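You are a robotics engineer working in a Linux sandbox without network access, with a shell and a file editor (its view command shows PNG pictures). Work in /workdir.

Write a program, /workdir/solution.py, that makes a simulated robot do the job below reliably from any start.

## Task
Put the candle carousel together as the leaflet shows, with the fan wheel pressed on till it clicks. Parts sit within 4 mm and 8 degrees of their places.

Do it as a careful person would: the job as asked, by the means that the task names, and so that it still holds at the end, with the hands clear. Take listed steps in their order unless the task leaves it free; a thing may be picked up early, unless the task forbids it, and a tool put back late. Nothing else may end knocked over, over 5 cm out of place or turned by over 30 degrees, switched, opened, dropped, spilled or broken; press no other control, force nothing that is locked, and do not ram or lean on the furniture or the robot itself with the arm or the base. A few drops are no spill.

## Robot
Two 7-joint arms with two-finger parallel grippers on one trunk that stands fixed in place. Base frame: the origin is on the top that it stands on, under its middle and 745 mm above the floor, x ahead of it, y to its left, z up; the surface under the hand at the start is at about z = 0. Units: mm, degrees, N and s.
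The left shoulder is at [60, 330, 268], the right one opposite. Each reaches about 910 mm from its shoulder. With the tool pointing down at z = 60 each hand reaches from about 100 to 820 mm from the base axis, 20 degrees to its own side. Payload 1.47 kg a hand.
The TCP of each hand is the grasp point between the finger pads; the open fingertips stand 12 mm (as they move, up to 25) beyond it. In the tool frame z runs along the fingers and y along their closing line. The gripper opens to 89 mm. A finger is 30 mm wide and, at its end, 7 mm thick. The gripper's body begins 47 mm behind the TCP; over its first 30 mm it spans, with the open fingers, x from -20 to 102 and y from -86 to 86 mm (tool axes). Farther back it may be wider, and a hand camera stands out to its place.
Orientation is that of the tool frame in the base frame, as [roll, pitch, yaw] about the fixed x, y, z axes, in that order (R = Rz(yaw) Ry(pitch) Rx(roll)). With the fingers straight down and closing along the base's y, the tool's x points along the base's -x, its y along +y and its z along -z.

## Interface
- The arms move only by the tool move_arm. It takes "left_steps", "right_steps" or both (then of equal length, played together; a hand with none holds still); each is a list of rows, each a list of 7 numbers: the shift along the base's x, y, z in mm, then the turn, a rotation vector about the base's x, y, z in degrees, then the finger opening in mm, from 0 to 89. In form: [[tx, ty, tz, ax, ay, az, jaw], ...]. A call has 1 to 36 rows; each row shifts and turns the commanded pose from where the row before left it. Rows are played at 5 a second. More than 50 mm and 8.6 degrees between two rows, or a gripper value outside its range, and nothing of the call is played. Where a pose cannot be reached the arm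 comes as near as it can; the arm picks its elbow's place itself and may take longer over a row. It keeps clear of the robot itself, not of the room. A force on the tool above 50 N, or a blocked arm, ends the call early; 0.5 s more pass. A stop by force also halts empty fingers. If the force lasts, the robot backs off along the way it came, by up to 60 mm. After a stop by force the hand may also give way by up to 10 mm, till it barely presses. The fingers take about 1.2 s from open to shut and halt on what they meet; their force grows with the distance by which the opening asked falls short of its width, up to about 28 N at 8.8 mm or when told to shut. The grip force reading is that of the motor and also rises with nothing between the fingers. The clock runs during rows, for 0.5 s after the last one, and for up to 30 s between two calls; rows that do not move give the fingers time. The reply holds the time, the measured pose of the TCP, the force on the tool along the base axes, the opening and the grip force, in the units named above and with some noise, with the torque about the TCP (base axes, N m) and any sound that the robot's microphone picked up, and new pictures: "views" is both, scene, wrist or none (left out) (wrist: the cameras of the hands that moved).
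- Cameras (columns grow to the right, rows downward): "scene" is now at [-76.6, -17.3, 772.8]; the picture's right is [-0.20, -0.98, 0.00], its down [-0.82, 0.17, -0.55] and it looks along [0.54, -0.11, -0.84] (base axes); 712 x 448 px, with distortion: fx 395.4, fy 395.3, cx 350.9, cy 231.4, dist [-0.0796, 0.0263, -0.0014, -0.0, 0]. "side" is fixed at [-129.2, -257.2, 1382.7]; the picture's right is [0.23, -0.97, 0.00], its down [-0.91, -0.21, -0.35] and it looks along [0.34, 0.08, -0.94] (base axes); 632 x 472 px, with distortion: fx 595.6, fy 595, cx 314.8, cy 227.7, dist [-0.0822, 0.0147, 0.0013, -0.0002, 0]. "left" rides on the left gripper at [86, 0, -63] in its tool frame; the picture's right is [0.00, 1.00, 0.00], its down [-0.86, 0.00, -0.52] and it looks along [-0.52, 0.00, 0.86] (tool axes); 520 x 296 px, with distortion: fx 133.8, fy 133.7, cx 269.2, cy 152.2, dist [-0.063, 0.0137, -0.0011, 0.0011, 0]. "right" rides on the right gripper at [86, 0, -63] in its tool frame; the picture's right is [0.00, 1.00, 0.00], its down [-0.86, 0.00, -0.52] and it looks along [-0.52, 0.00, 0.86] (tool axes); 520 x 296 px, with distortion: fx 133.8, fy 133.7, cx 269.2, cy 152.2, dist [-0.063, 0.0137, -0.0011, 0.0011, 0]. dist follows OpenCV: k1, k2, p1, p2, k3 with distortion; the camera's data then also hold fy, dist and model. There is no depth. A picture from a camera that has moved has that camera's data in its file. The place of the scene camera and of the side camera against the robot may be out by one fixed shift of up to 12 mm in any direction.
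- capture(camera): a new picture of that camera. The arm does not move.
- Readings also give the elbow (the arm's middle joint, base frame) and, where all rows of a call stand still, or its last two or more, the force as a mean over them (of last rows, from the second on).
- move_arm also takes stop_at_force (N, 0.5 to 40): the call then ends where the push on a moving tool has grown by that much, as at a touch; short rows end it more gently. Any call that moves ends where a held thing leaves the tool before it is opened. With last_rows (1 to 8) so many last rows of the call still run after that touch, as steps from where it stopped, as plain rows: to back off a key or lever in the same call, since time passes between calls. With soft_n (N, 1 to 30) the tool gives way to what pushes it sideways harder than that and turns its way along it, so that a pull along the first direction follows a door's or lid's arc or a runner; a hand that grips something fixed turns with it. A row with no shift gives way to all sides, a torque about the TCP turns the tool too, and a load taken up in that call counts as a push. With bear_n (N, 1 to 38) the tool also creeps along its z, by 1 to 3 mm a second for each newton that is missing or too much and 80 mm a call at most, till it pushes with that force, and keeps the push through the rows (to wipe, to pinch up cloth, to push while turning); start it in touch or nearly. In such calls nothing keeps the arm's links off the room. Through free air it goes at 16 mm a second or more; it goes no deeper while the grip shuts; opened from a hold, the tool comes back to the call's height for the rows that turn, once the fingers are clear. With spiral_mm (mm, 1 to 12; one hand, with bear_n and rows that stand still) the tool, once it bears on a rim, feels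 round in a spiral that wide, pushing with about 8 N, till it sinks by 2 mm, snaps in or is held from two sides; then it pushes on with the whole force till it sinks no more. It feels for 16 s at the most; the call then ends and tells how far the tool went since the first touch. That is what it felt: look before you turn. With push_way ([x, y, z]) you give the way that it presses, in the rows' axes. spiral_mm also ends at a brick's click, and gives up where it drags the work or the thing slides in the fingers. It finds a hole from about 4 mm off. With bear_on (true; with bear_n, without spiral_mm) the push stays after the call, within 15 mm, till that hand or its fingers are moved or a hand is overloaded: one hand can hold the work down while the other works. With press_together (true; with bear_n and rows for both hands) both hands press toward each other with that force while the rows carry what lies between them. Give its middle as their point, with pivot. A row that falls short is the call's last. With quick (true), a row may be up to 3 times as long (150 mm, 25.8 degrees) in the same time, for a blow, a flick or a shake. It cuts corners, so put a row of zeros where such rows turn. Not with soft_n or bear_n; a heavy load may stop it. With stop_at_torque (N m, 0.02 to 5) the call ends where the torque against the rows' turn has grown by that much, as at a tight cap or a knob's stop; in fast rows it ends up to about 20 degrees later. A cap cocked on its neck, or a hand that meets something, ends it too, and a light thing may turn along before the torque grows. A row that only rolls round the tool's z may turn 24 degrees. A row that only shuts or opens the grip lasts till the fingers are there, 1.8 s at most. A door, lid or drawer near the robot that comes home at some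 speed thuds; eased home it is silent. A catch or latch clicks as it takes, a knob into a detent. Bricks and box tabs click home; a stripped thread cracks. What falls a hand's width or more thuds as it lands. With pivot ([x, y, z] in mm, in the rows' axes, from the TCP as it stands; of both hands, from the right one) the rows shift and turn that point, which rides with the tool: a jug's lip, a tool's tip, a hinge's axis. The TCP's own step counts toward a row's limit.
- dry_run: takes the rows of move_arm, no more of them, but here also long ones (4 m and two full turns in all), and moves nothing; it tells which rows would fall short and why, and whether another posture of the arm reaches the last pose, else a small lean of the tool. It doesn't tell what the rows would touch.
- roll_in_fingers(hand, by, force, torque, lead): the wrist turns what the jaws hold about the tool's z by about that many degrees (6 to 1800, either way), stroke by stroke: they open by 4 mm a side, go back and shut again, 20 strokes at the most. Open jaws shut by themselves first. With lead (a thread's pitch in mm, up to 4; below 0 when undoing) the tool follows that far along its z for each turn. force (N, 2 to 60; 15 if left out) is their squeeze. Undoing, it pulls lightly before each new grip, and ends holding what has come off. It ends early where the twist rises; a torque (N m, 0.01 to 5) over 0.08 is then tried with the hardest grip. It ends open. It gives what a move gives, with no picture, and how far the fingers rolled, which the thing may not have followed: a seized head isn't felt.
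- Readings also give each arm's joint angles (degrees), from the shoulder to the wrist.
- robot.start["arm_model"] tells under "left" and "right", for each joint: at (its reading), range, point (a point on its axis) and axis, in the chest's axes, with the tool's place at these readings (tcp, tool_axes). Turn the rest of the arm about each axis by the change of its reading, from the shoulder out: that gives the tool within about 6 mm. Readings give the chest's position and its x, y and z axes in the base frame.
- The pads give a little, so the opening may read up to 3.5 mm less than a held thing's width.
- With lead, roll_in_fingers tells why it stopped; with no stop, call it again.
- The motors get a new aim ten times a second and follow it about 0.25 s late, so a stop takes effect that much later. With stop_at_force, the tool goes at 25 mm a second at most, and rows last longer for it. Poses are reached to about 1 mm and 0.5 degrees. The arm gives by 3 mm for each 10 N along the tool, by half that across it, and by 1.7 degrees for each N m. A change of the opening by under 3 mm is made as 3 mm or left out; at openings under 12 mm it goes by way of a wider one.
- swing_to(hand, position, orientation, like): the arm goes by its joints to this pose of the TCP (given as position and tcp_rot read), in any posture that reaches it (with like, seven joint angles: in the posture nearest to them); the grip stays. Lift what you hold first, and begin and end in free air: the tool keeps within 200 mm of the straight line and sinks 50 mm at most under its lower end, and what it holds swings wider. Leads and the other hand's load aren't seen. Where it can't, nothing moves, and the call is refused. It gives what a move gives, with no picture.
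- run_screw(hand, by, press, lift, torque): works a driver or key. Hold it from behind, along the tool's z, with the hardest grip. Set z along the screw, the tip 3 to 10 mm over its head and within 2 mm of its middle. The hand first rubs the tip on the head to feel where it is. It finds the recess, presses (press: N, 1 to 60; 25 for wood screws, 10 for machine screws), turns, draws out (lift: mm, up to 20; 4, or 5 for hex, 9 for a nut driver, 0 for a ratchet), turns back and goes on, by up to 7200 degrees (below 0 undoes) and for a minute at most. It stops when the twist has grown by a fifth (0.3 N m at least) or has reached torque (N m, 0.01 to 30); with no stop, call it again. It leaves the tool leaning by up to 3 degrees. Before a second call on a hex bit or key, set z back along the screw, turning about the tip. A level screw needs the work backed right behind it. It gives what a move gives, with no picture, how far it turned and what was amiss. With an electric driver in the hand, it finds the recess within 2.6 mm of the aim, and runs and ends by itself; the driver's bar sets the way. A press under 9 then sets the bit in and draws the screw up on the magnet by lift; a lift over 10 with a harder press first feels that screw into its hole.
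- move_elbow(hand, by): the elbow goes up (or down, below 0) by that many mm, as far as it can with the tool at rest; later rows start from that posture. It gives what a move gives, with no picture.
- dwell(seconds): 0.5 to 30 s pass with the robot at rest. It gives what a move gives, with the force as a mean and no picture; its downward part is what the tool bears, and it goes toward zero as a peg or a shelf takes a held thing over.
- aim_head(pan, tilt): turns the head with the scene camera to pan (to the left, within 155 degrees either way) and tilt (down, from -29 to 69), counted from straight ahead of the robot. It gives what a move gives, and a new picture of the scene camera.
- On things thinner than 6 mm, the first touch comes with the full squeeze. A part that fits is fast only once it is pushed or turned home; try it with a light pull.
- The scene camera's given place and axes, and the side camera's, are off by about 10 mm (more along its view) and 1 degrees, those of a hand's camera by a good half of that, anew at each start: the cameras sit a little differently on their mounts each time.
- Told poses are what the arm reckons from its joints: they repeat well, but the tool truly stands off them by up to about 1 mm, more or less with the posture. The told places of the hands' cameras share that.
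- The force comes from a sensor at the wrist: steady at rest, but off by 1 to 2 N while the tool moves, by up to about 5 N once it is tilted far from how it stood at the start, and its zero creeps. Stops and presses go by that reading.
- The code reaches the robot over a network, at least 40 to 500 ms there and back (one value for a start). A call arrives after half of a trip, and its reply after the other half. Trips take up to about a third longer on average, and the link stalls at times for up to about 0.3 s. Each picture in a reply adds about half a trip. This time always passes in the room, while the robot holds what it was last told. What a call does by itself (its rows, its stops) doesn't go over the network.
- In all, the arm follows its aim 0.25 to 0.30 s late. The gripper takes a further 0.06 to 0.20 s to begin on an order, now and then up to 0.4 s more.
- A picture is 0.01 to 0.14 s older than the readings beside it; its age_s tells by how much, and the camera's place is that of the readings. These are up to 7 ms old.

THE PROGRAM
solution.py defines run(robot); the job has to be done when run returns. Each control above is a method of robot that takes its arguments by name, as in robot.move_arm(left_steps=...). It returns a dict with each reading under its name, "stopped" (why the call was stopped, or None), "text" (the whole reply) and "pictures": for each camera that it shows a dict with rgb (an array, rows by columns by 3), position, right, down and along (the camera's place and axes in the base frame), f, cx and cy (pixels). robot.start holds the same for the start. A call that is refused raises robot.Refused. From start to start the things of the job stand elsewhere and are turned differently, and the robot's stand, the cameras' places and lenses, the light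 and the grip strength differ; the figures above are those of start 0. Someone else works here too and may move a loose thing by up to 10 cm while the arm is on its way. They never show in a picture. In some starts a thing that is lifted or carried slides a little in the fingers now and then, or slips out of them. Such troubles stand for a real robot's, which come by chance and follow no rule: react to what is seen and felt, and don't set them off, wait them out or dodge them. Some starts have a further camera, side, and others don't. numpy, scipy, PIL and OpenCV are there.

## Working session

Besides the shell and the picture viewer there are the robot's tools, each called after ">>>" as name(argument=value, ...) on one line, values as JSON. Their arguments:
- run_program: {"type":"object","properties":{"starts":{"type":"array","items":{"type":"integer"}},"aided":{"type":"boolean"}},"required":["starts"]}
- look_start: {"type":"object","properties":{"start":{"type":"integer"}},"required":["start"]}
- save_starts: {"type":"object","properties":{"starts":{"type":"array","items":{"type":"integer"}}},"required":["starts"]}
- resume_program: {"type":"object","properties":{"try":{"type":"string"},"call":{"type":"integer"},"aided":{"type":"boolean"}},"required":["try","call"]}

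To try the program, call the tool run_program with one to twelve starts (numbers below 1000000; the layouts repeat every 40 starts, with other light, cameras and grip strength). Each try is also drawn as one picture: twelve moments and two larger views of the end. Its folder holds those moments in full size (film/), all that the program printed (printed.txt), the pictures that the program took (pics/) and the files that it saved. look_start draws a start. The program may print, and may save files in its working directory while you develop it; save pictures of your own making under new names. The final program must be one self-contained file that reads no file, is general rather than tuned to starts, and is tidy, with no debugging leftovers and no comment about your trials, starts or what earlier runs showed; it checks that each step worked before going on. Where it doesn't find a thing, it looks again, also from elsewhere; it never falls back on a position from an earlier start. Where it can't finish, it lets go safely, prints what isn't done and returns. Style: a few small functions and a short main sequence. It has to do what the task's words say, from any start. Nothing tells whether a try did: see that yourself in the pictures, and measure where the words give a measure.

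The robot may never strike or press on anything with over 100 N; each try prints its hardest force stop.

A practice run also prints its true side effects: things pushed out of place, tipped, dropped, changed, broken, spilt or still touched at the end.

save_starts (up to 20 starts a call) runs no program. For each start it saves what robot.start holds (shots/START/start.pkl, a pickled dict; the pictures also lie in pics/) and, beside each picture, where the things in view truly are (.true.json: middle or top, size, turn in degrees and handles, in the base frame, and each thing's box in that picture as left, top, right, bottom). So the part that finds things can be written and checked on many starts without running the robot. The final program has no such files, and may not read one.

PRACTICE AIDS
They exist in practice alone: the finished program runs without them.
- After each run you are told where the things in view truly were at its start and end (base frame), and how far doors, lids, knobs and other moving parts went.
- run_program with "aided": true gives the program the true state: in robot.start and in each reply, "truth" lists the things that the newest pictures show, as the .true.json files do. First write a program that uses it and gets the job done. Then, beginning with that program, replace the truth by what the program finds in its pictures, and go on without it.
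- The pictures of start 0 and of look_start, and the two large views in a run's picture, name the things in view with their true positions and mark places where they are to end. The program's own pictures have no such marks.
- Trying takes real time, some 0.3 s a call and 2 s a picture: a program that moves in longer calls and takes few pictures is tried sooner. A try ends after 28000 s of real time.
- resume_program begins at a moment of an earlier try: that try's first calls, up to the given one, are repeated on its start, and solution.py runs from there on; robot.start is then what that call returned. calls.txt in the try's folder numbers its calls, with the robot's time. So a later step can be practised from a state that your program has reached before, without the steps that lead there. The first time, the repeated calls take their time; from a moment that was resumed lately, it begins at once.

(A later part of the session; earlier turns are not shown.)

```bash
cd /workdir; wc -l src/*; cat src/p0*.py src/p1*.py
```

```text
   127 src/p0_geometry.py
   184 src/p1_shapes.py
   298 src/p2_vision.py
   162 src/p3_arm.py
   198 src/p4_cell.py
   194 src/p5_grips.py
   217 src/p6_look.py
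   296 src/p7_work.py
    29 src/x_collect.py
   103 src/x_dev.py
    21 src/x_ins.py
    67 src/x_phys.py
    62 src/x_phys2.py
    17 src/x_swing.py
  1975 total
"""Put the candle carousel together.

Every part has a shape model. The hand cameras find it and fit that shape to their
pictures; a grasp is chosen that is free both where the part lies and where it goes.
The part is measured again in the fingers, felt into its hole, and checked by eye.
Units are mm, degrees and N. A pose is a 4 x 4 matrix in the robot's base frame.
"""
import collections
import functools
import itertools

import cv2
import numpy as np
from scipy.linalg import block_diag
from scipy.spatial import cKDTree
from scipy.spatial.distance import cdist
from scipy.spatial.transform import Rotation

UP = np.array([0., 0., 1.])
CHANCE = np.random.default_rng(0)


class Trouble(Exception):
    """A step did not work; its part has to be looked for and tried again."""


class NoWay(Trouble):
    """No free way leads a hand to its goal."""


def attempt(action, *arguments):
    """Carry out an action. Returns whether it worked."""
    try:
        action(*arguments)
    except Trouble as trouble:
        print('Trouble:', trouble)
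        return False
    return True


# ---------------------------------------------------------------- geometry

def pose(position=(0, 0, 0), rotvec=(0, 0, 0)):
    """One pose, or a stack of them, from positions and rotation vectors in degrees."""
    position, rotvec = np.broadcast_arrays(np.array(position, float), np.array(rotvec, float))
    result = np.zeros(position.shape[:-1] + (4, 4))
    turns = Rotation.from_rotvec(np.radians(rotvec).reshape(-1, 3)).as_matrix()
    result[..., :3, :3] = turns.reshape(position.shape + (3,))
    result[..., :3, 3] = position
    result[..., 3, 3] = 1
    return result


def turn(axis, degrees):
    return pose(rotvec=np.multiply.outer(degrees, np.eye(3)['xyz'.index(axis)]))


def ring(radius, height, angles):
    return turn('z', angles) @ pose((radius, 0, height))


def shifted(poses, offset):
    result = np.array(poses, float)
    result[..., :3, 3] += offset
    return result


def raised(poses, height):
    return shifted(poses, height * UP)


def backed(tools, distance):
    return shifted(tools, -distance * tools[..., :3, 2])


def nudged(poses, step):
    """Shift poses by step[:3] and turn them about their own origin by step[3:]."""
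    result = pose(rotvec=step[..., 3:]) @ poses
    result[..., :3, 3] = poses[..., :3, 3] + step[..., :3]
    return result


def step_between(start, end):
    """The step that nudges start into end."""
    turns = end[..., :3, :3] @ np.swapaxes(start[..., :3, :3], -1, -2)
    rotvec = Rotation.from_matrix(turns.reshape(-1, 3, 3)).as_rotvec(degrees=True)
    return np.concatenate([end[..., :3, 3] - start[..., :3, 3], rotvec.reshape(turns.shape[:-1])], -1)


def apart(first, second):
    return length(first[..., :3, 3] - second[..., :3, 3])


def likeness(poses, other, distance):
    """1 for the same pose, fading over this distance and some 15 degrees."""
    return np.exp(-(apart(poses, other) / distance) ** 2 - 7 * ((poses - other)[..., :3, :3] ** 2).sum((-1, -2)))


def angle(first, second):
    return np.degrees(np.arccos((first * second).sum(-1).clip(-1, 1)))


def placed(poses, points):
    """Points given in the frame of each pose, in the outer frame."""
    return points @ np.swapaxes(poses[..., :3, :3], -1, -2) + poses[..., None, :3, 3]


def local(poses, points):
    """Points given in the outer frame, in the frame of each pose."""
    return (points - poses[..., None, :3, 3]) @ poses[..., :3, :3]


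def length(vectors):
    return np.linalg.norm(vectors, axis=-1)


def unit(vectors):
    return vectors / (length(vectors)[..., None] + 1e-9)


def inverse(poses):
    return np.linalg.inv(poses)


def pointing_down(yaw, tilt=0):
    """Tool orientation: camera toward yaw, fingers tilted toward the camera's side."""
    return turn('z', yaw) @ turn('x', 180) @ turn('y', tilt)


# ---------------------------------------------------------------- shapes
# A shape is a list of convex pieces; a piece is a colour and a stack of rings of points.

def turned(colour, *profile, at=(0, 0, 0)):
    """A round piece from (height, radius) pairs."""
    angles = np.linspace(0, 2 * np.pi, 20 if max(r for _, r in profile) < 24 else 72, endpoint=False)
    return colour, np.array([np.c_[r * np.cos(angles), r * np.sin(angles), h + 0 * angles] for h, r in profile]) + at


def slab(colour, outline, low, high):
    return colour, np.array([np.c_[outline, np.full(len(outline), z)] for z in (low, high)], float)


def block(colour, x, y, z):
    return slab(colour, [(x[0], y[0]), (x[1], y[0]), (x[1], y[1]), (x[0], y[1])], *z)


def hole(radius, x, y, z):
    return turned('dark', (0, radius), at=(x, y, z))


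def posed(where, *pieces):
    return [(colour, placed(where, rings)) for colour, rings in pieces]


def round_about(count, *pieces):
    return [piece for k in range(count) for piece in posed(turn('z', 360 * k / count), *pieces)]


def skin(rings, spacing):
    """Points all over the surface of a piece."""
    ends = rings[[0, -1]].mean(1, keepdims=True) + 0 * rings[:1]
    grid = np.concatenate([ends[:1], rings, ends[1:]])
    grid = np.concatenate([grid, grid[:, :1]], 1)
    for _ in range(2):
        counts = (length(np.diff(grid, axis=0)).max(1) / spacing).astype(int) + 1
        grid = np.concatenate([np.linspace(a, b, n + 1) for a, b, n in zip(grid, grid[1:], counts)]).swapaxes(0, 1)
    points = grid.reshape(-1, 3)
    return points[np.unique(np.round(points / spacing), axis=0, return_index=True)[1]]


class Shape:
    def __init__(self, pieces, spacing=3.):
        self.spacing = spacing
        self.corners = np.concatenate([rings.reshape(-1, 3) for _, rings in pieces])
        self.ends = np.cumsum([0] + [rings.size // 3 for _, rings in pieces])
        self.heights = np.array([rings[..., 2].mean() for _, rings in pieces])
        self.colours = np.array([list(COLOURS).index(colour) for colour, _ in pieces])
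        skins = [skin(rings, spacing) for _, rings in pieces]
        self.skin = np.concatenate(skins)
        self.skin_colours = np.repeat(self.colours, [len(points) for points in skins])
        self.middle = (self.corners.min(0) + self.corners.max(0)) / 2
        self.radius = length(self.corners - self.middle).max()

    def probes(self, count, spread):
        """Points on the shape and points just off it, and the colour that each of them has or lacks."""
        on = CHANCE.choice(len(self.skin), count)
        around = self.skin[CHANCE.choice(len(self.skin), 99 * count)] + CHANCE.normal(0, spread, (99 * count, 3))
        gap, nearest = cKDTree(self.skin).query(around)
        off = np.flatnonzero((gap > 4) & (gap < 11))[:count]
        return np.array([self.skin[on], around[off]]), self.skin_colours[np.array([on, nearest[off]])]


# Middle and spread of each colour: greenness, blueness and brightness against the table's.
COLOURS = {
    'dark': ((-.05, -.2, -1.7), (.15, .5, .4)),
    'table': ((0, -.1, -.1), (.02, .15, .35)),
    'white': ((-.09, -.1, .1), (.025, .14, .4)),
    'wood': ((-.085, -.6, .1), (.025, .2, .4)),
    'tray': ((-.22, -.72, -.3), (.035, .22, .4)),
    'red': ((-.72, -1.35, -.1), (.2, .45, .4)),
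    'green': ((.38, -.15, -.9), (.13, .22, .4)),
    'gold': ((.12, -1.45, -.1), (.1, .4, .45)),
}
TABLE, WHITE = 1, 2
NEARBY = len(COLOURS)  # Added to a colour's number: that colour within a pixel.
FURNITURE = 'base', 'rack', 'tray', 'leaflet'

BASE_TOP, DISC_TOP = 18., 28.5
POST_RING, CANDLE_RING, FIGURE_RING, VANE_RING = 64., 83., 30.5, 20.


def vane_pieces():
    blade = slab('wood', [(48, -8), (95.5, -18.5), (102, -13.5), (102, 13.5), (95.5, 18.5), (48, 8)], -1, 1)
    return [block('wood', (-3.6, 3.6), (-2.3, 2.3), (0, 10)), block('wood', (-6, 50), (-5, 5), (10, 22)),
            *posed(pose((0, 0, 16), (30, 0, 0)), blade)]


def wheel_pieces():
    rim = slab('red', [(56, -4.9), (56, 4.9), (63.8, 5.6), (63.8, -5.6)], -4.6, 0)
    socket = block('dark', (VANE_RING - 4.15, VANE_RING + 4.15), (-3.15, 3.15), (0, 0))
    spoke = posed(turn('z', 30), block('red', (29, 57), (-2, 2), (-4.7, -.9)))
    return [turned('red', (-25, 12), (-14.5, 12)), turned('red', (-14.5, 30), (0, 30)), hole(4, 0, 0, 0),
            *round_about(36, rim), *round_about(6, socket, *spoke)]


SHAPES = {
    'leaflet': Shape(posed(pose((0, 0, 5.6), (0, 30.4, 0)), *(block('white', (0, 1), (y, y + 70), (z, z + 78))
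                                                              for y in range(-210, 210, 70) for z in range(0, 312, 78))), 8.),
    'stand': Shape([block('white', (5, 200), (-212, 212), (0, 6))], 8.),
    'rack': Shape([block('tray', (-144, 125), (-14, 257), (0, 8.5)), block('tray', (-144, 125), (-14, 12), (8.5, 26.5)),
                   block('tray', (-144, 125), (37.5, 45), (8.5, 26.5)), turned('tray', (8.5, 22), (26, 22), at=(-70, 184, 0))], 5.),
    'tray': Shape([block('tray', (-124.5, 124.5), (-110.5, 110.5), (0, 22))], 5.),
    'robot': Shape([turned('dark', (0, 70), (130, 70)), turned('dark', (130, 35), (700, 35)),
                    *(turned('white', (0, 65), (200, 65), at=(60, y, 0)) for y in (-330, 330))], 8.),
    'base': Shape([turned('wood', (3, 100), (BASE_TOP, 100)), hole(5, 0, 0, BASE_TOP),
                   *round_about(3, hole(5, POST_RING, 0, BASE_TOP), turned('gold', (.9, 13.3), at=(-CANDLE_RING, 0, BASE_TOP)),
                                hole(7.2, -CANDLE_RING, 0, BASE_TOP + 1))], 5.),
    'turntable': Shape([turned('wood', (0, 3), (1.5, 4.5), (15.5, 4.5)), turned('red', (15.5, 48), (DISC_TOP, 48)),
                        turned('wood', (DISC_TOP, 7), (82, 7), (85, 4)), turned('wood', (85, 4), (159, 4)),
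                        *round_about(3, hole(4.1, FIGURE_RING, 0, DISC_TOP))]),
    'fir': Shape([turned('wood', (0, 2.5), (1.5, 4), (8, 4)), turned('tray', (8, 6.5), (14.5, 6.5)),
                  turned('green', (14.5, 13), (31, 8)), turned('green', (31, 10.8), (44, 6)),
                  turned('green', (44, 8), (62, .8))], 2.),
    'snowman': Shape([turned('wood', (0, 2.5), (1.5, 4), (8, 4)),
                      turned('white', (8, 8.5), (12, 11), (19, 12.5), (25, 11), (30, 7)), turned('red', (30, 7.7), (33, 7.7)),
                      turned('white', (33, 7), (38, 9), (43, 7.5), (46, 4)), turned('dark', (46, 8.8), (47.5, 8.8)),
                      turned('dark', (47.5, 5.8), (56, 5.8))], 2.),
    'bell': Shape([turned('wood', (0, 2.5), (1.5, 4), (8, 4)), turned('gold', (8, 13), (11, 13), (16, 10)),
                   turned('gold', (16, 10), (26, 9), (34, 7.8), (38, 6), (41, 3.3)), turned('wood', (41, 3.3), (49, 3.3))], 2.),
    'post': Shape([turned('wood', (0, 3), (1.5, 4.5), (13.5, 4.5)), turned('wood', (13.5, 9), (25, 9), (28, 6.5)),
                   turned('wood', (28, 6.5), (37, 8.2), (88, 8.2), (96, 6.5)), turned('wood', (96, 6.5), (99, 9), (113.5, 9)),
                   turned('wood', (113.5, 4.5), (125.5, 4.5), (127, 3))]),
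    'crown': Shape([turned('green', (-10, 17.5), (0, 17.5)), hole(5.1, 0, 0, 0),
                    *round_about(3, block('green', (0, 76), (-12, 12), (-10, 0)), hole(5.6, POST_RING, 0, 0))]),
    'candle': Shape([turned('red', (0, 5.5), (1.5, 7), (68, 7), (74, 2))]),
    'wheel': Shape(wheel_pieces()),
    'vane': Shape(vane_pieces(), 2.),
    'finial': Shape([turned('gold', (0, 2.3), (1.5, 3.7), (9, 3.7)), turned('gold', (9, 7.8), (13, 7.8), (15, 4.7)),
                     turned('gold', (15, 4.7), (24, 4.7)),
                     turned('gold', (24, 4), (27, 7), (32, 8.5), (37, 7), (40, 3)), turned('gold', (40, 1.8), (49, 1.8))], 2.),
}

KIT = {'turntable': 1, 'wheel': 1, 'crown': 1, 'candle': 3, 'post': 3, 'vane': 6, 'fir': 1, 'snowman': 1, 'bell': 1, 'finial': 1}

TWINS = 'bell', 'finial'  # These look alike from afar.

# Turns and shifts about a shape's middle that a search may take for the right pose.
LOOKALIKES = {
    'base': turn('z', [0, 30, 60, 90]), 'turntable': turn('z', [0, 30, 60, 90]),
    'leaflet': pose([(x, y, 0) for x in (-30, 0, 30) for y in (-30, 0, 30)]), 'crown': turn('x', [0]), 'tray': turn('x', [0]), 'rack': turn('x', [0]),
    'wheel': np.concatenate([turn('z', [0, 20, 40]), turn('z', [0, 20, 40]) @ turn('x', 180)]),
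    'vane': np.concatenate([turn('x', range(0, 360, 45)), turn('x', range(0, 360, 90)) @ turn('z', 180)]),
}


EYE = np.array([86., 0, -63])  # The hand camera's place in the tool frame.


def tip_reach(jaw):
    """How far the fingertips stand beyond the TCP at this opening."""
    return np.sqrt(61.7 ** 2 - ((jaw - 14) / 2) ** 2) - 37


def hand_boxes(jaw):
    """The gripper as boxes in the tool frame: the spans along x, y and z of each."""
    tip, gap = tip_reach(jaw), jaw / 2
    finger = [((-15.5, 15.5), (gap, gap + 6.5), (tip - 9, tip)), ((-15.5, 15.5), (gap, gap + 12), (tip - 39, tip - 9)),
              ((-14, 14), (gap, gap + 30), (tip - 50, tip - 39)), ((-14, 14), (0, gap + 48), (tip - 85, tip - 50))]
    body = [((-30, 30), (-55, 55), (-80, -47)), ((-38, 38), (-55, 55), (-150, -80)), ((-58, -30), (-25, 25), (-117, -70)),
            ((30, 110), (-18, 18), (-110, -58)), ((-45, 45), (-45, 45), (-290, -150))]
    return np.array(finger + [(x, (-y[1], -y[0]), z) for x, y, z in finger] + body)


def box_corners(boxes):
    return boxes[:, [0, 1, 2], np.array(list(itertools.product((0, 1), repeat=3)))]


@functools.lru_cache(8)
def hand_shape(jaw):
    return Shape([block('dark', *box) for box in hand_boxes(jaw)], 5.)


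class Thing:
    def __init__(self, kind, where, sure=1., shape=None):
        self.kind, self.pose, self.sure, self.shape = kind, where, sure, shape or SHAPES[kind]

    def middle(self):
        return placed(self.pose, self.shape.middle[None])[0]

    def points(self):
        return placed(self.pose, self.shape.skin)
```

```bash
cd /workdir; cat src/p2*.py src/p3*.py
```

```text
# ---------------------------------------------------------------- pictures

def colour_features(rgb):
    red, green, blue = np.moveaxis(np.log(np.maximum(rgb, 0) + 6), -1, 0)
    return np.stack([green - red - (blue - red) / 3, blue - red, red], -1)


def colour_shares(rgb, table_colour):
    """How much each pixel looks like each colour. Small dim spots count as dark: they are holes."""
    features = colour_features(rgb) - table_colour
    likely = np.array([(1 + (((features - middle) / spread) ** 2).sum(-1) / 6) ** -4.5 / np.prod(spread)
                       for middle, spread in np.array(list(COLOURS.values()), np.float32)])
    shares = likely / likely.sum(0)
    light = rgb.sum(-1).clip(0) + 10
    around = cv2.morphologyEx(light, cv2.MORPH_CLOSE, cv2.getStructuringElement(cv2.MORPH_ELLIPSE, (17, 17)))
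    shares[0] = np.maximum(shares[0], np.clip(2.4 - 3 * light / around, 0, 1))
    return shares


def pick(image, pixels, outside):
    """The image's values at these pixels."""
    x, y = np.moveaxis(np.round(pixels).astype(int), -1, 0)
    inside = (x >= 0) & (y >= 0) & (x < image.shape[1]) & (y < image.shape[0])
    return np.where(inside, image[y * inside, x * inside], outside)


class Picture:
    """A hand camera's picture, freed of distortion, with each pixel's share of each colour."""

    def __init__(self, data, arm):
        self.arm, self.tool, self.width = arm, arm.tool, arm.width
        self.told = np.eye(4)
        self.told[:3] = np.c_[data['right'], data['down'], data['along'], placed(arm.tool, EYE[None])[0]]
        self.focus = np.array([data['f'], data.get('fy', data['f'])])
        self.centre = np.array([data['cx'], data['cy']])
        self.size = data['rgb'].shape[1::-1]
        lens = np.r_[np.c_[np.diag(self.focus), self.centre], [[0, 0, 1]]]
        maps = cv2.initUndistortRectifyMap(lens, np.array(data.get('dist', np.zeros(5))), None, lens, self.size, cv2.CV_32FC1)
        self.rgb = cv2.remap(np.ascontiguousarray(data['rgb'], np.uint8), *maps, cv2.INTER_CUBIC, borderMode=cv2.BORDER_REPLICATE)
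        if arm.table_colour is None:
            arm.table_colour = self.table_colour()
        shares = (255 * colour_shares(cv2.GaussianBlur(np.float32(self.rgb), (0, 0), .5), arm.table_colour)).astype(np.uint8)
        self.shares = np.array([*shares, *(cv2.dilate(share, np.ones((3, 3))) for share in shares)])

    def table_colour(self):
        """The greenest of the large areas before the robot is the table."""
        pixels, _ = self.project(np.mgrid[100:420:4, -300:300:4, 0:1].reshape(3, -1).T)
        x, y = pixels[pick(self.hand_depths(), pixels, 0) > 1e3].round().astype(int).T
        features = colour_features(cv2.blur(np.float32(self.rgb), (3, 3))[y, x])
        features = features[abs(features[:, 0] - np.percentile(features[:, 0], 80)) < .04]
        return np.percentile(features, [50, 70, 50], axis=0).diagonal().astype(np.float32)

    def camera(self):
        return self.told @ self.arm.mount_error

    def project(self, points):
        """Pixels and depths of points."""
        seen = local(self.camera(), points)
        return seen[..., :2] / np.maximum(seen[..., 2:], 1) * self.focus + self.centre, seen[..., 2]

    def hand_depths(self):
        depths = np.full(self.size[::-1], 1e4, np.float32)
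        for pixels, depth in zip(*self.project(placed(self.tool, box_corners(hand_boxes(self.width))))):
            if depth.min() > 5:
                cv2.fillConvexPoly(depths, cv2.convexHull(pixels.round().astype(np.int32)), 20)
        return cv2.erode(depths, np.ones((3, 3)))

    def edges(self, pixels, normals, colours, reach):
        """How far out along each normal the likeliest edge of that colour lies, and how clear it is."""
        band = 2 + int(reach / 1.5)
        offsets = np.arange(-2 * reach - band - 1, 2 * reach + band + 1.5) / 2
        x, y = np.moveaxis(pixels[:, None] + offsets[:, None] * normals[:, None], -1, 0).astype(np.float32)
        profile = cv2.remap(np.float32(self.rgb), x, y, cv2.INTER_LINEAR, borderMode=cv2.BORDER_REPLICATE)
        slope = length(np.roll(profile, 1, 1) - np.roll(profile, -1, 1)) / (length(profile).mean(1, keepdims=True) + 40)
        rows = y.clip(0, self.size[1] - 1) + np.float32(colours[:, None] * self.size[1])
        total = cv2.remap(self.shares.reshape(-1, self.size[0]), x, rows, cv2.INTER_LINEAR).cumsum(1) / (255. * band)
        at = np.arange(band + 1, len(offsets) - band - 1)
        inside, outside = total[:, at - 1] - total[:, at - band - 1], total[:, at + band + 1] - total[:, at + 1]
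        before, here, after = slope[:, at - 1], slope[:, at], slope[:, at + 1]
        clear = np.tanh(here / .08) * np.sqrt(inside + .01) * (1 - .7 * outside) * (here >= np.maximum(before, after))
        best = np.arange(len(x)), (clear * here ** .25 / (1 + (offsets[at] / reach) ** 2)).argmax(1)
        fine = (after - before)[best] / np.maximum(2 * here - before - after, 1e-4)[best] / 4
        return offsets[at][best[1]] + fine.clip(-.25, .25), clear[best]


class View:
    """A picture with the depth and colour that the known things give each pixel."""

    def __init__(self, picture, things, table=None):
        self.picture = picture
        nearest = np.full(picture.size[::-1], 8e4, np.float32)
        for thing in things:
            pixels, depth = picture.project(thing.points())
            shown = (depth > 20) & ((pixels > 0) & (pixels < np.array(picture.size) - 1)).all(1)
            codes = np.float32(8 * depth.round() + thing.shape.skin_colours)
            halves = (.8 * thing.shape.spacing * picture.focus[0] / depth + .6).astype(int).clip(1, 8)
            for half in np.unique(halves[shown]):
                layer, these = np.full_like(nearest, 8e4), shown & (halves == half)
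                np.minimum.at(layer, tuple(pixels[these].round().astype(int).T[::-1]), codes[these])
                nearest = np.minimum(nearest, cv2.erode(layer, np.ones((2 * half + 1,) * 2)))
        self.depths = np.minimum(nearest // 8 + 5, picture.hand_depths())
        expected = np.where(nearest < 8e4, nearest % 8, TABLE).astype(int)
        plain = (expected != WHITE) & ((nearest < 8e4) | self.sees(table))
        self.usual = np.where(plain, np.take_along_axis(picture.shares, expected[None], 0)[0].clip(64), np.uint8(255))

    def sees(self, table):
        """Which pixels look at the table."""
        mask = np.full(self.depths.shape, table is None, np.uint8)
        if table is not None:
            pixels, depth = self.picture.project(np.linspace(table, np.roll(table, 1, 0), 60).reshape(-1, 3))
            cv2.fillConvexPoly(mask, cv2.convexHull(pixels[depth > 5].round().astype(np.int32)), 1)
        return mask > 0

    def outline(self, shape, where):
        """Visible points on the shape's colour borders: place, pixel, outward normal and colour."""
        picture = self.picture
        corners = placed(where, shape.corners)
        pixels, depth = picture.project(corners)
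        low, high = (limit.reduceat(np.c_[pixels, depth], shape.ends[:-1]) for limit in (np.minimum, np.maximum))
        shown = np.flatnonzero((low[:, 2] > 15) & (low[:, :2] < picture.size).all(1) & (high[:, :2] > 0).all(1))
        if not len(shown):
            return None
        origin = np.maximum(low[shown, :2].min(0) - 3, 0)
        extent = np.minimum(high[shown, :2].max(0) + 3, picture.size) - origin
        canvas = np.full((3 * extent[::-1] + 2).astype(int), -1, np.int8)
        eye = local(where, picture.camera()[None, :3, 3])[0, 2]
        sides = []
        for piece in shown[np.argsort(-abs(shape.heights[shown] - eye), kind='stable')]:
            drawn = (48 * (pixels[shape.ends[piece]:shape.ends[piece + 1]] - origin)).astype(np.int32)
            hull = cv2.convexHull(drawn, returnPoints=False)[:, 0]
            cv2.fillConvexPoly(canvas, drawn[hull], int(shape.colours[piece]), shift=4)
            hull = hull + shape.ends[piece]
            sides.append(np.c_[hull, np.append(hull[1:], hull[0]), 0 * hull + shape.colours[piece]])
        first, second, colours = np.concatenate(sides).T
        spans = pixels[second] - pixels[first]
        reached = np.append(0, np.cumsum(length(spans)))
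        along = np.interp(np.arange(0, reached[-1] - .1, max(1., reached[-1] / 1500)), reached, np.arange(len(reached)))
        side, part = along.astype(int), along[:, None] % 1
        points = corners[first[side]] * (1 - part) + corners[second[side]] * part
        normals, colours = unit(spans[side, ::-1] * [1, -1]), colours[side]
        pixels, depth = picture.project(points)
        inner, outer = (pick(canvas, 3 * (pixels + way * normals - origin), -2) for way in (-.6, .9))
        keep = (inner == colours) & (outer != colours) & (outer != -2) & (pick(self.depths, pixels, 0) > depth)
        keep &= ((pixels > 3) & (pixels < np.array(picture.size) - 4)).all(1)
        return (points[keep], pixels[keep], normals[keep], colours[keep]) if keep.sum() > 5 else None


def support(views, points, colours):
    """How much better the views agree with things of these colours at these points than with none."""
    logs = np.log(np.arange(25, 281), dtype=np.float32)
    total, weight = 0, 3e-6
    for view in views:
        pixels, depth = view.picture.project(points)
        x, y = (pixels[..., k].round().astype(int).clip(0, view.picture.size[k] - 1) for k in (0, 1))
        seen = (abs(pixels[..., 0] - x) + abs(pixels[..., 1] - y) <= 1) & (depth > 40) & (depth < view.depths[y, x])
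        share, usual = view.picture.shares[colours, y, x], view.usual[y, x]
        trust = seen * (1 - np.minimum(share, usual) / 300) / (depth ** 2 + 1)
        total = total + trust * (logs[share] - logs[usual])
        weight = weight + trust
    return total / weight


FREE, UPRIGHT = np.array([30, 30, 30, 30, 30, 30.]), np.array([30, 30, .01, .01, .01, 30])


def fit(shape, where, views, reaches=(4, 3, 3, 2, 2, 1.5), slack=FREE, axes=np.eye(3), calibrate=False, near=None):
    """Fit a shape's outline to the edges in the views. Returns the pose and how well it fits.

    slack tells how far each shift along the axes, and each turn about them, may stray.
    With calibrate the camera's mount is fitted too. With near, the edges next to that point count most.
    """
    start = where = where @ pose(shape.middle)
    score, arm, frame = 0, views[0].picture.arm, block_diag(axes, axes, np.eye(6))
    for reach in reaches:
        normal = frame * (reach / np.r_[slack, 6, 6, 6, .7, .7, .7]) ** 2 @ frame.T
        pull = normal @ np.r_[step_between(where, start), step_between(arm.mount_error, np.eye(4))]
        merits = []
        for view in views:
            outline = view.outline(shape, where @ pose(-shape.middle))
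            if outline is None:
                continue
            points, pixels, normals, colours = outline
            offset, clear = view.picture.edges(pixels, normals, colours, reach)
            camera = view.picture.camera()
            seen = local(camera, points)
            slope = np.c_[normals, -(normals * seen[:, :2]).sum(1) / seen[:, 2]] * view.picture.focus[0] / seen[:, 2:]
            push = slope @ camera[:3, :3].T
            jacobian = np.c_[push, np.radians(np.cross(points - where[:3, 3], push)),
                             -calibrate * np.c_[slope, np.radians(np.cross(seen, slope))]]
            weight = clear ** 2 / (1 + (offset / (.4 * reach)) ** 2)
            if near is not None:
                spread = 200 + length(points - near) ** 2
                weight *= (spread.min() / spread) ** 2
            normal += jacobian.T @ (jacobian * weight[:, None])
            pull += jacobian.T @ (weight * offset)
            merits.append(clear * np.exp(-offset ** 2 / 1.5))
        if not merits:
            return start @ pose(-shape.middle), 0.
        step = np.linalg.solve(normal, pull)
        where = nudged(where, step[:6])
        if calibrate:
            arm.mount_error = arm.mount_error @ pose(step[6:9], step[9:])
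        score = np.concatenate(merits).sum() / (sum(map(len, merits)) + 10)
    return where @ pose(-shape.middle), score


def contrast(views, poses, probes):
    """How well a shape at these poses is filled with its colours, and how little of them is left around it."""
    points, colours = probes
    on, off = np.moveaxis(support(views, placed(poses[:, None], points), colours + [[NEARBY], [0]]), 1, 0)
    return (on - .7 * off.clip(-.6) - .7).mean(1)


def guesses(kind, views, low, high, count):
    """Random poses of a thing, standing, lying or anyhow, that put a point of it where its colour is seen."""
    shape = SHAPES[kind]
    main = np.bincount(shape.skin_colours).argmax()
    places = CHANCE.uniform(low, high, (min(int(np.prod(np.subtract(high, low)) / 200), 300000), 3))
    places[:, 2] = low[2] + (places[:, 2] - low[2]) * CHANCE.choice([.15, 1], len(places))
    odds = support(views, places, main + NEARBY) - .2
    best = np.argsort(-odds)[:max(50, (odds > .1).sum())]
    _, cells, crowds = np.unique(places[best] // 25, axis=0, return_inverse=True, return_counts=True)
    odds = odds[best].clip(.01) ** 2 / (crowds[cells] + 5)
    places = places[CHANCE.choice(best, count, p=odds / odds.sum())]
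    yaw, roll, spin = CHANCE.uniform(-180, 180, (3, count))
    roll = np.choose(np.arange(count) % 4, [0, 90 * np.sign(roll), roll, 0])
    poses = turn('z', yaw / 30) if kind in FURNITURE else turn('z', yaw) @ turn('x', roll) @ turn('z', spin * (kind != 'vane'))
    anchors = CHANCE.choice(shape.skin[shape.skin_colours == main], count)
    return shifted(poses, (places - placed(poses, anchors[:, None])[:, 0]) * [1, 1, kind not in FURNITURE])


def rivals(poses, merit):
    """How many better poses there are next to each."""
    return ((cdist(poses[:, :3, 3], poses[:, :3, 3]) < 20) & (merit > merit[:, None])).sum(1)


def search(kind, views, low, high):
    """The likeliest distinct poses of a thing inside a box, best first, found by trial and error."""
    shape, fixed = SHAPES[kind], kind in FURNITURE
    probes = shape.probes(300, (15, 15, 0)) if fixed else shape.probes(60, 8)
    poses = guesses(kind, views, low, high, 100 if fixed else 600)
    merit = contrast(views, poses, probes)
    for size in np.geomspace(.3, .05, 48):
        best = np.argsort(.03 * rivals(poses @ pose(shape.middle), merit) - merit)[:max(50, int(.93 * len(merit)))]
        poses, merit = poses[best], merit[best]
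        steps = CHANCE.normal(0, size, (len(poses), 6)) * (CHANCE.random((len(poses), 6)) < .5)
        steps *= np.repeat([.6 * shape.radius, 40], 3) * ([1, 1, 0, 0, 0, .3] if fixed else 1)
        tried = nudged(poses @ pose(shape.middle), steps) @ pose(-shape.middle)
        gain = contrast(views, tried, probes) - merit
        poses[gain > 0], merit = tried[gain > 0], merit + gain.clip(0)
    order = np.argsort(-merit)
    return poses[order[rivals(poses[order] @ pose(shape.middle), merit[order]) == 0]]


def examine(kind, where, views):
    """Fit a thing near this pose, trying its lookalikes. Returns the thing, with how sure it is."""
    shape, fixed = SHAPES[kind], kind in FURNITURE
    views = sorted(views, key=lambda view: length(local(view.picture.camera(), placed(where, shape.middle[None]))[0] * [2, 2, 1]))
    starts = where @ pose(shape.middle) @ LOOKALIKES.get(kind, turn('x', [0, 180])) @ pose(-shape.middle)
    reaches, slack, count = ((14, 9, 6, 4, 3, 2, 1.5), UPRIGHT, 12) if fixed else ((4, 3, 3, 2, 2, 1.5), FREE, 4)
    poses, scores = map(np.array, zip(*(fit(shape, start, views[:count], reaches, slack) for start in starts)))
    sure = scores + contrast(views, poses, shape.probes(300, (15, 15, 0) if fixed else 8)) / 2
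    sure += .06 * (poses[:, 2, 2] > .98) + (placed(poses, shape.corners)[..., 2].min(1) + 3).clip(None, 0) / 20
    return Thing(kind, poses[sure.argmax()], sure.max())


def overlap(thing, other):
    """The share of a thing's surface that lies where the other thing is."""
    return (cKDTree(other.points()).query(thing.points(), distance_upper_bound=4)[0] < 4).mean()


def find(kinds, pictures, known, table, low, high):
    """As many of the listed things as the pictures show in a box, the surest first."""
    found, kinds = [], list(kinds)
    for needed in (.65, .45, .25):
        views = [View(picture, known + found, table) for picture in pictures if kinds]
        offers = [examine(kind, where, views) for kind in dict.fromkeys(kinds)
                  for where in search(kind, views, low, high)[:kinds.count(kind) + 2]]
        for thing in sorted(offers, key=lambda offer: -offer.sure):
            if thing.sure > needed and thing.kind in kinds and all(overlap(thing, other) < .3 for other in known + found if other.kind in KIT):
                found.append(thing)
                kinds.remove(thing.kind)
    return found


def find_table(pictures):
    """The corners of the table top."""
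    grid = np.moveaxis(np.mgrid[-100:1000:5, -900:900:5, 0:1][..., 0], 0, -1)
    votes = 0
    for picture in pictures:
        pixels, depth = picture.project(grid)
        votes = votes + (pick(picture.shares[TABLE], pixels, 0) > 170) * (depth > 50)
    mask = cv2.morphologyEx(np.uint8(votes > 1), cv2.MORPH_OPEN, np.ones((5, 5)))
    _, labels, sizes, _ = cv2.connectedComponentsWithStats(mask)
    top = grid[mask * (sizes[labels, 4] > 1000) > 0]
    return np.c_[cv2.boxPoints(cv2.minAreaRect(np.float32(top[:, :2]))), np.zeros(4)]


# ---------------------------------------------------------------- arms

LINK_RADIUS = 60
BALL = LINK_RADIUS * unit(CHANCE.normal(size=(60, 3)))


class Arm:
    """One arm: its readings, its kinematics and its plain moves."""

    def __init__(self, robot, side):
        self.robot, self.side = robot, side
        self.sign = 1 if side == 'left' else -1
        model = robot.start['arm_model'][side]
        chest = np.eye(4)
        chest[:3] = np.c_[np.transpose(robot.start['chest axes']), robot.start['chest position']]
        self.zero = np.array(model['at'], float)
        self.limits = np.array(model['range'], float).T
        self.limits[0, [1, 5]] = -80, 5  # The elbow stays high and the wrist never flips.
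        self.pivots = placed(chest, np.array(model['point'], float))
        self.axes = unit(np.array(model['axis'], float) @ chest[:3, :3].T)
        self.flange = np.eye(4)
        self.flange[:3] = np.c_[np.transpose(model['tool_axes']), model['tcp']]
        self.flange = chest @ self.flange
        self.mount_error = np.eye(4)
        self.table_colour = self.wall = self.other = self.held = self.grip = None
        self.jaw, self.clicks, self.setbacks = 89., 0, []
        self.read(robot.start)
        self.goal = self.tool

    def read(self, reply, aim=np.eye(4)):
        """Take in a reply. The hand's aim is steadier than its reading, so moves start from it where the two agree."""
        self.tool = pose(reply[self.side + '_position'])
        self.tool[:3, :3] = Rotation.from_euler('xyz', reply[self.side + '_tcp_rot'], degrees=True).as_matrix()
        self.aim = aim if length(step_between(aim, self.tool)) < 1.3 and not reply['stopped'] else self.tool
        self.force = np.array(reply[self.side + '_wrist_force'], float)
        self.width = reply[self.side + '_gripper_width']
        self.joints = np.array(reply[self.side + '_joint angles'], float)
        self.clicks += any(sound in reply['text'].partition('heard')[2] for sound in ('snap', 'click'))
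        if self.held:
            self.held.pose = self.tool @ inverse(self.grip.tool)
            if self.width < max(self.grip.width - 5, self.grip.width / 3) or 'left the tool' in str(reply['stopped']):
                part, self.held = self.held, None
                part.pose = raised(part.pose, -part.points()[:, 2].min())
                raise Trouble(f'the {part.kind} slipped out')
        return reply

    def hold(self, part, where):
        """Take note that the hand holds a part, which has this pose now."""
        self.held, part.pose = part, where
        self.grip = self.grip._replace(tool=inverse(where) @ self.tool)

    def chain(self, joints):
        """Tool poses, joint places and joint axes for a stack of joint angles."""
        frame, places, axes = np.tile(np.eye(4), (len(joints), 1, 1)), [], []
        turns = pose(rotvec=(joints - self.zero).T[..., None] * self.axes[:, None])
        for pivot, axis, joint in zip(self.pivots, self.axes, turns):
            places.append(placed(frame, pivot[None])[:, 0])
            axes.append(frame[:, :3, :3] @ axis)
            frame = frame @ shifted(joint, pivot - joint[:, :3, :3] @ pivot)
        return frame @ self.flange, np.stack(places, 1), np.stack(axes, 1)

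    def spine(self, joints):
        """Points along the middle of the links, from the elbow to the wrist."""
        tools, places, axes = self.chain(joints)
        elbow, wrist, along = places[:, 3], places[:, 4], axes[:, 4]
        bend = wrist + ((elbow - wrist) * along).sum(1, keepdims=True) * along
        housing = elbow - 45 * axes[:, 3], elbow + 45 * axes[:, 3]
        return np.stack([places[:, 2], *housing, *np.linspace(bend, wrist, 9), backed(tools, 235)[:, :3, 3]], 1)

    def hand(self):
        return Thing('hand', self.tool, shape=hand_shape(round(self.width)))

    def body(self, joints=None):
        """Points all over the arm, as it stands with its load or else in the given posture."""
        if joints is None:
            joints, load = self.joints, [thing.points() for thing in (self.hand(), self.held) if thing]
        else:
            load = [placed(self.chain(joints[None])[0][0], hand_shape(89).skin)]
        spine = self.spine(joints[None])[0]
        spine = np.r_[spine, np.linspace(self.pivots[0], spine[0], 6)]
        return np.concatenate([*(spine[:, None] + BALL), *load])

    def follow(self, goals, joints, rounds=25):
        """Joint angles for the goals, from these on, and how strained each posture is. The elbow shuns the wall."""
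        weights = np.array([1, 1, 1, 5, 5, 5, .2])
        for _ in range(rounds):
            tools, places, axes = self.chain(joints)
            beyond = (self.sign * (places[:, 2, 1:2] - self.wall) + LINK_RADIUS + 50).clip(0)
            error = np.c_[step_between(tools, goals), -self.sign * beyond] * weights
            levers = np.radians(np.cross(axes, tools[:, None, :3, 3] - places))
            elbow = np.radians(np.cross(axes, places[:, 2:3] - places))[..., 1] * (np.arange(7) < 2) * (beyond > 0)
            jacobian = np.dstack([levers, axes, elbow]) * weights
            tight = joints - np.clip(joints, self.limits[0] + 25, self.limits[1] - 25)
            stiffness = .2 + (tight / 15) ** 2
            pull = jacobian @ error[..., None] - (stiffness * tight / 3 + .1 * joints * (np.arange(7) == 2))[..., None]
            change = np.linalg.solve(jacobian @ np.swapaxes(jacobian, 1, 2) + stiffness[..., None] * np.eye(7), pull)[..., 0]
            change *= 25 / np.maximum(25, abs(change).max(1, keepdims=True))
            joints = np.clip(joints + change, self.limits[0] + 6, self.limits[1] - 6)
        wrist = (abs(joints[:, 4]) - 80).clip(0) / 4 + (45 - joints[:, 5]).clip(0) + abs(joints[:, 6]) / 50
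        strain = length(tight) + .5 * abs(joints[:, 2]) + wrist
        return joints, np.where(length(error[:, :6]) < 4, strain, np.inf)

    def reach(self, goals):
        """The least strained elbow-up posture for each goal, and its strain."""
        wrists = goals[:, :3, 3] - 150 * goals[:, :3, 2] - self.pivots[0]
        bearing = np.degrees(np.arctan2(wrists[:, 1], wrists[:, 0]))
        twist = (np.degrees(np.arctan2(goals[:, 0, 1], -goals[:, 1, 1])) - bearing + 180) % 360 - 180
        seeds = np.array([[0, -10, 0, 120, roll, bend, 0] for roll, bend in ((0, 60), (70, 55), (-70, 55))])
        seeds = seeds[:, None] + self.sign * (np.outer(-bearing, np.eye(7)[0]) + np.outer(.9 * twist, np.eye(7)[6]))
        joints, strain = self.follow(np.tile(goals, (3, 1, 1)), seeds.reshape(-1, 7))
        best = strain.reshape(3, -1).argmin(0) * len(goals) + np.arange(len(goals))
        return joints[best], strain[best]

    def play(self, steps, **options):
        rows = [[*map(float, step), float(self.jaw)] for step in steps]
        reply = self.robot.move_arm(**{self.side + '_steps': rows}, **options)
        return self.read(reply, functools.reduce(nudged, np.array(steps), self.aim))

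    def glide(self, goal, pace=35, **options):
        """Move along a straight line. Returns why the move was stopped, if it was."""
        step = step_between(self.aim, goal)
        count = int(max(length(step[:3]) / pace, length(step[3:]) / 8)) + 1
        for first in range(0, count, 36):
            stopped = self.play([step / count] * min(36, count - first), **options)['stopped']
            if stopped:
                return stopped
        return None

    def approach(self, goal):
        """Move slowly to a pose close by that has to be reached."""
        for _ in range(2):
            if not self.glide(goal, pace=12) and apart(self.tool, goal) < 1.3:
                return
        if apart(self.tool, goal) > 2.5:
            raise Trouble(f'the {self.side} hand did not get to its place')

    def swing(self, joints):
        """Move by the joints, in short stretches so that the way is the planned one. A refused stretch is played as rows."""
        for posture in np.linspace(self.joints, joints, int(abs(joints - self.joints)[:6].max() / 50) + 2)[1:]:
            way = self.chain(np.linspace(self.joints, posture, int(abs(posture - self.joints).sum() / 16) + 2))[0]
            angles = Rotation.from_matrix((way[-1] @ turn('x', .02))[:3, :3]).as_euler('xyz', degrees=True)
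            try:
                reply = self.robot.swing_to(hand=self.side, position=way[-1, :3, 3].tolist(), orientation=angles.tolist(), like=posture.tolist())
                stopped = self.read(reply, way[-1])['stopped']
            except self.robot.Refused:
                stopped = next(filter(None, map(self.glide, way[1:])), None)
            if stopped:
                return stopped
        return None

    def rest(self, **options):
        return self.play(np.zeros((2, 6)), **options)

    def set_jaw(self, jaw):
        if jaw != self.jaw:
            self.jaw = jaw
            self.play(np.zeros((3, 6)))

    def picture(self):
        return Picture(self.rest(views='wrist')['pictures'][self.side], self)
```

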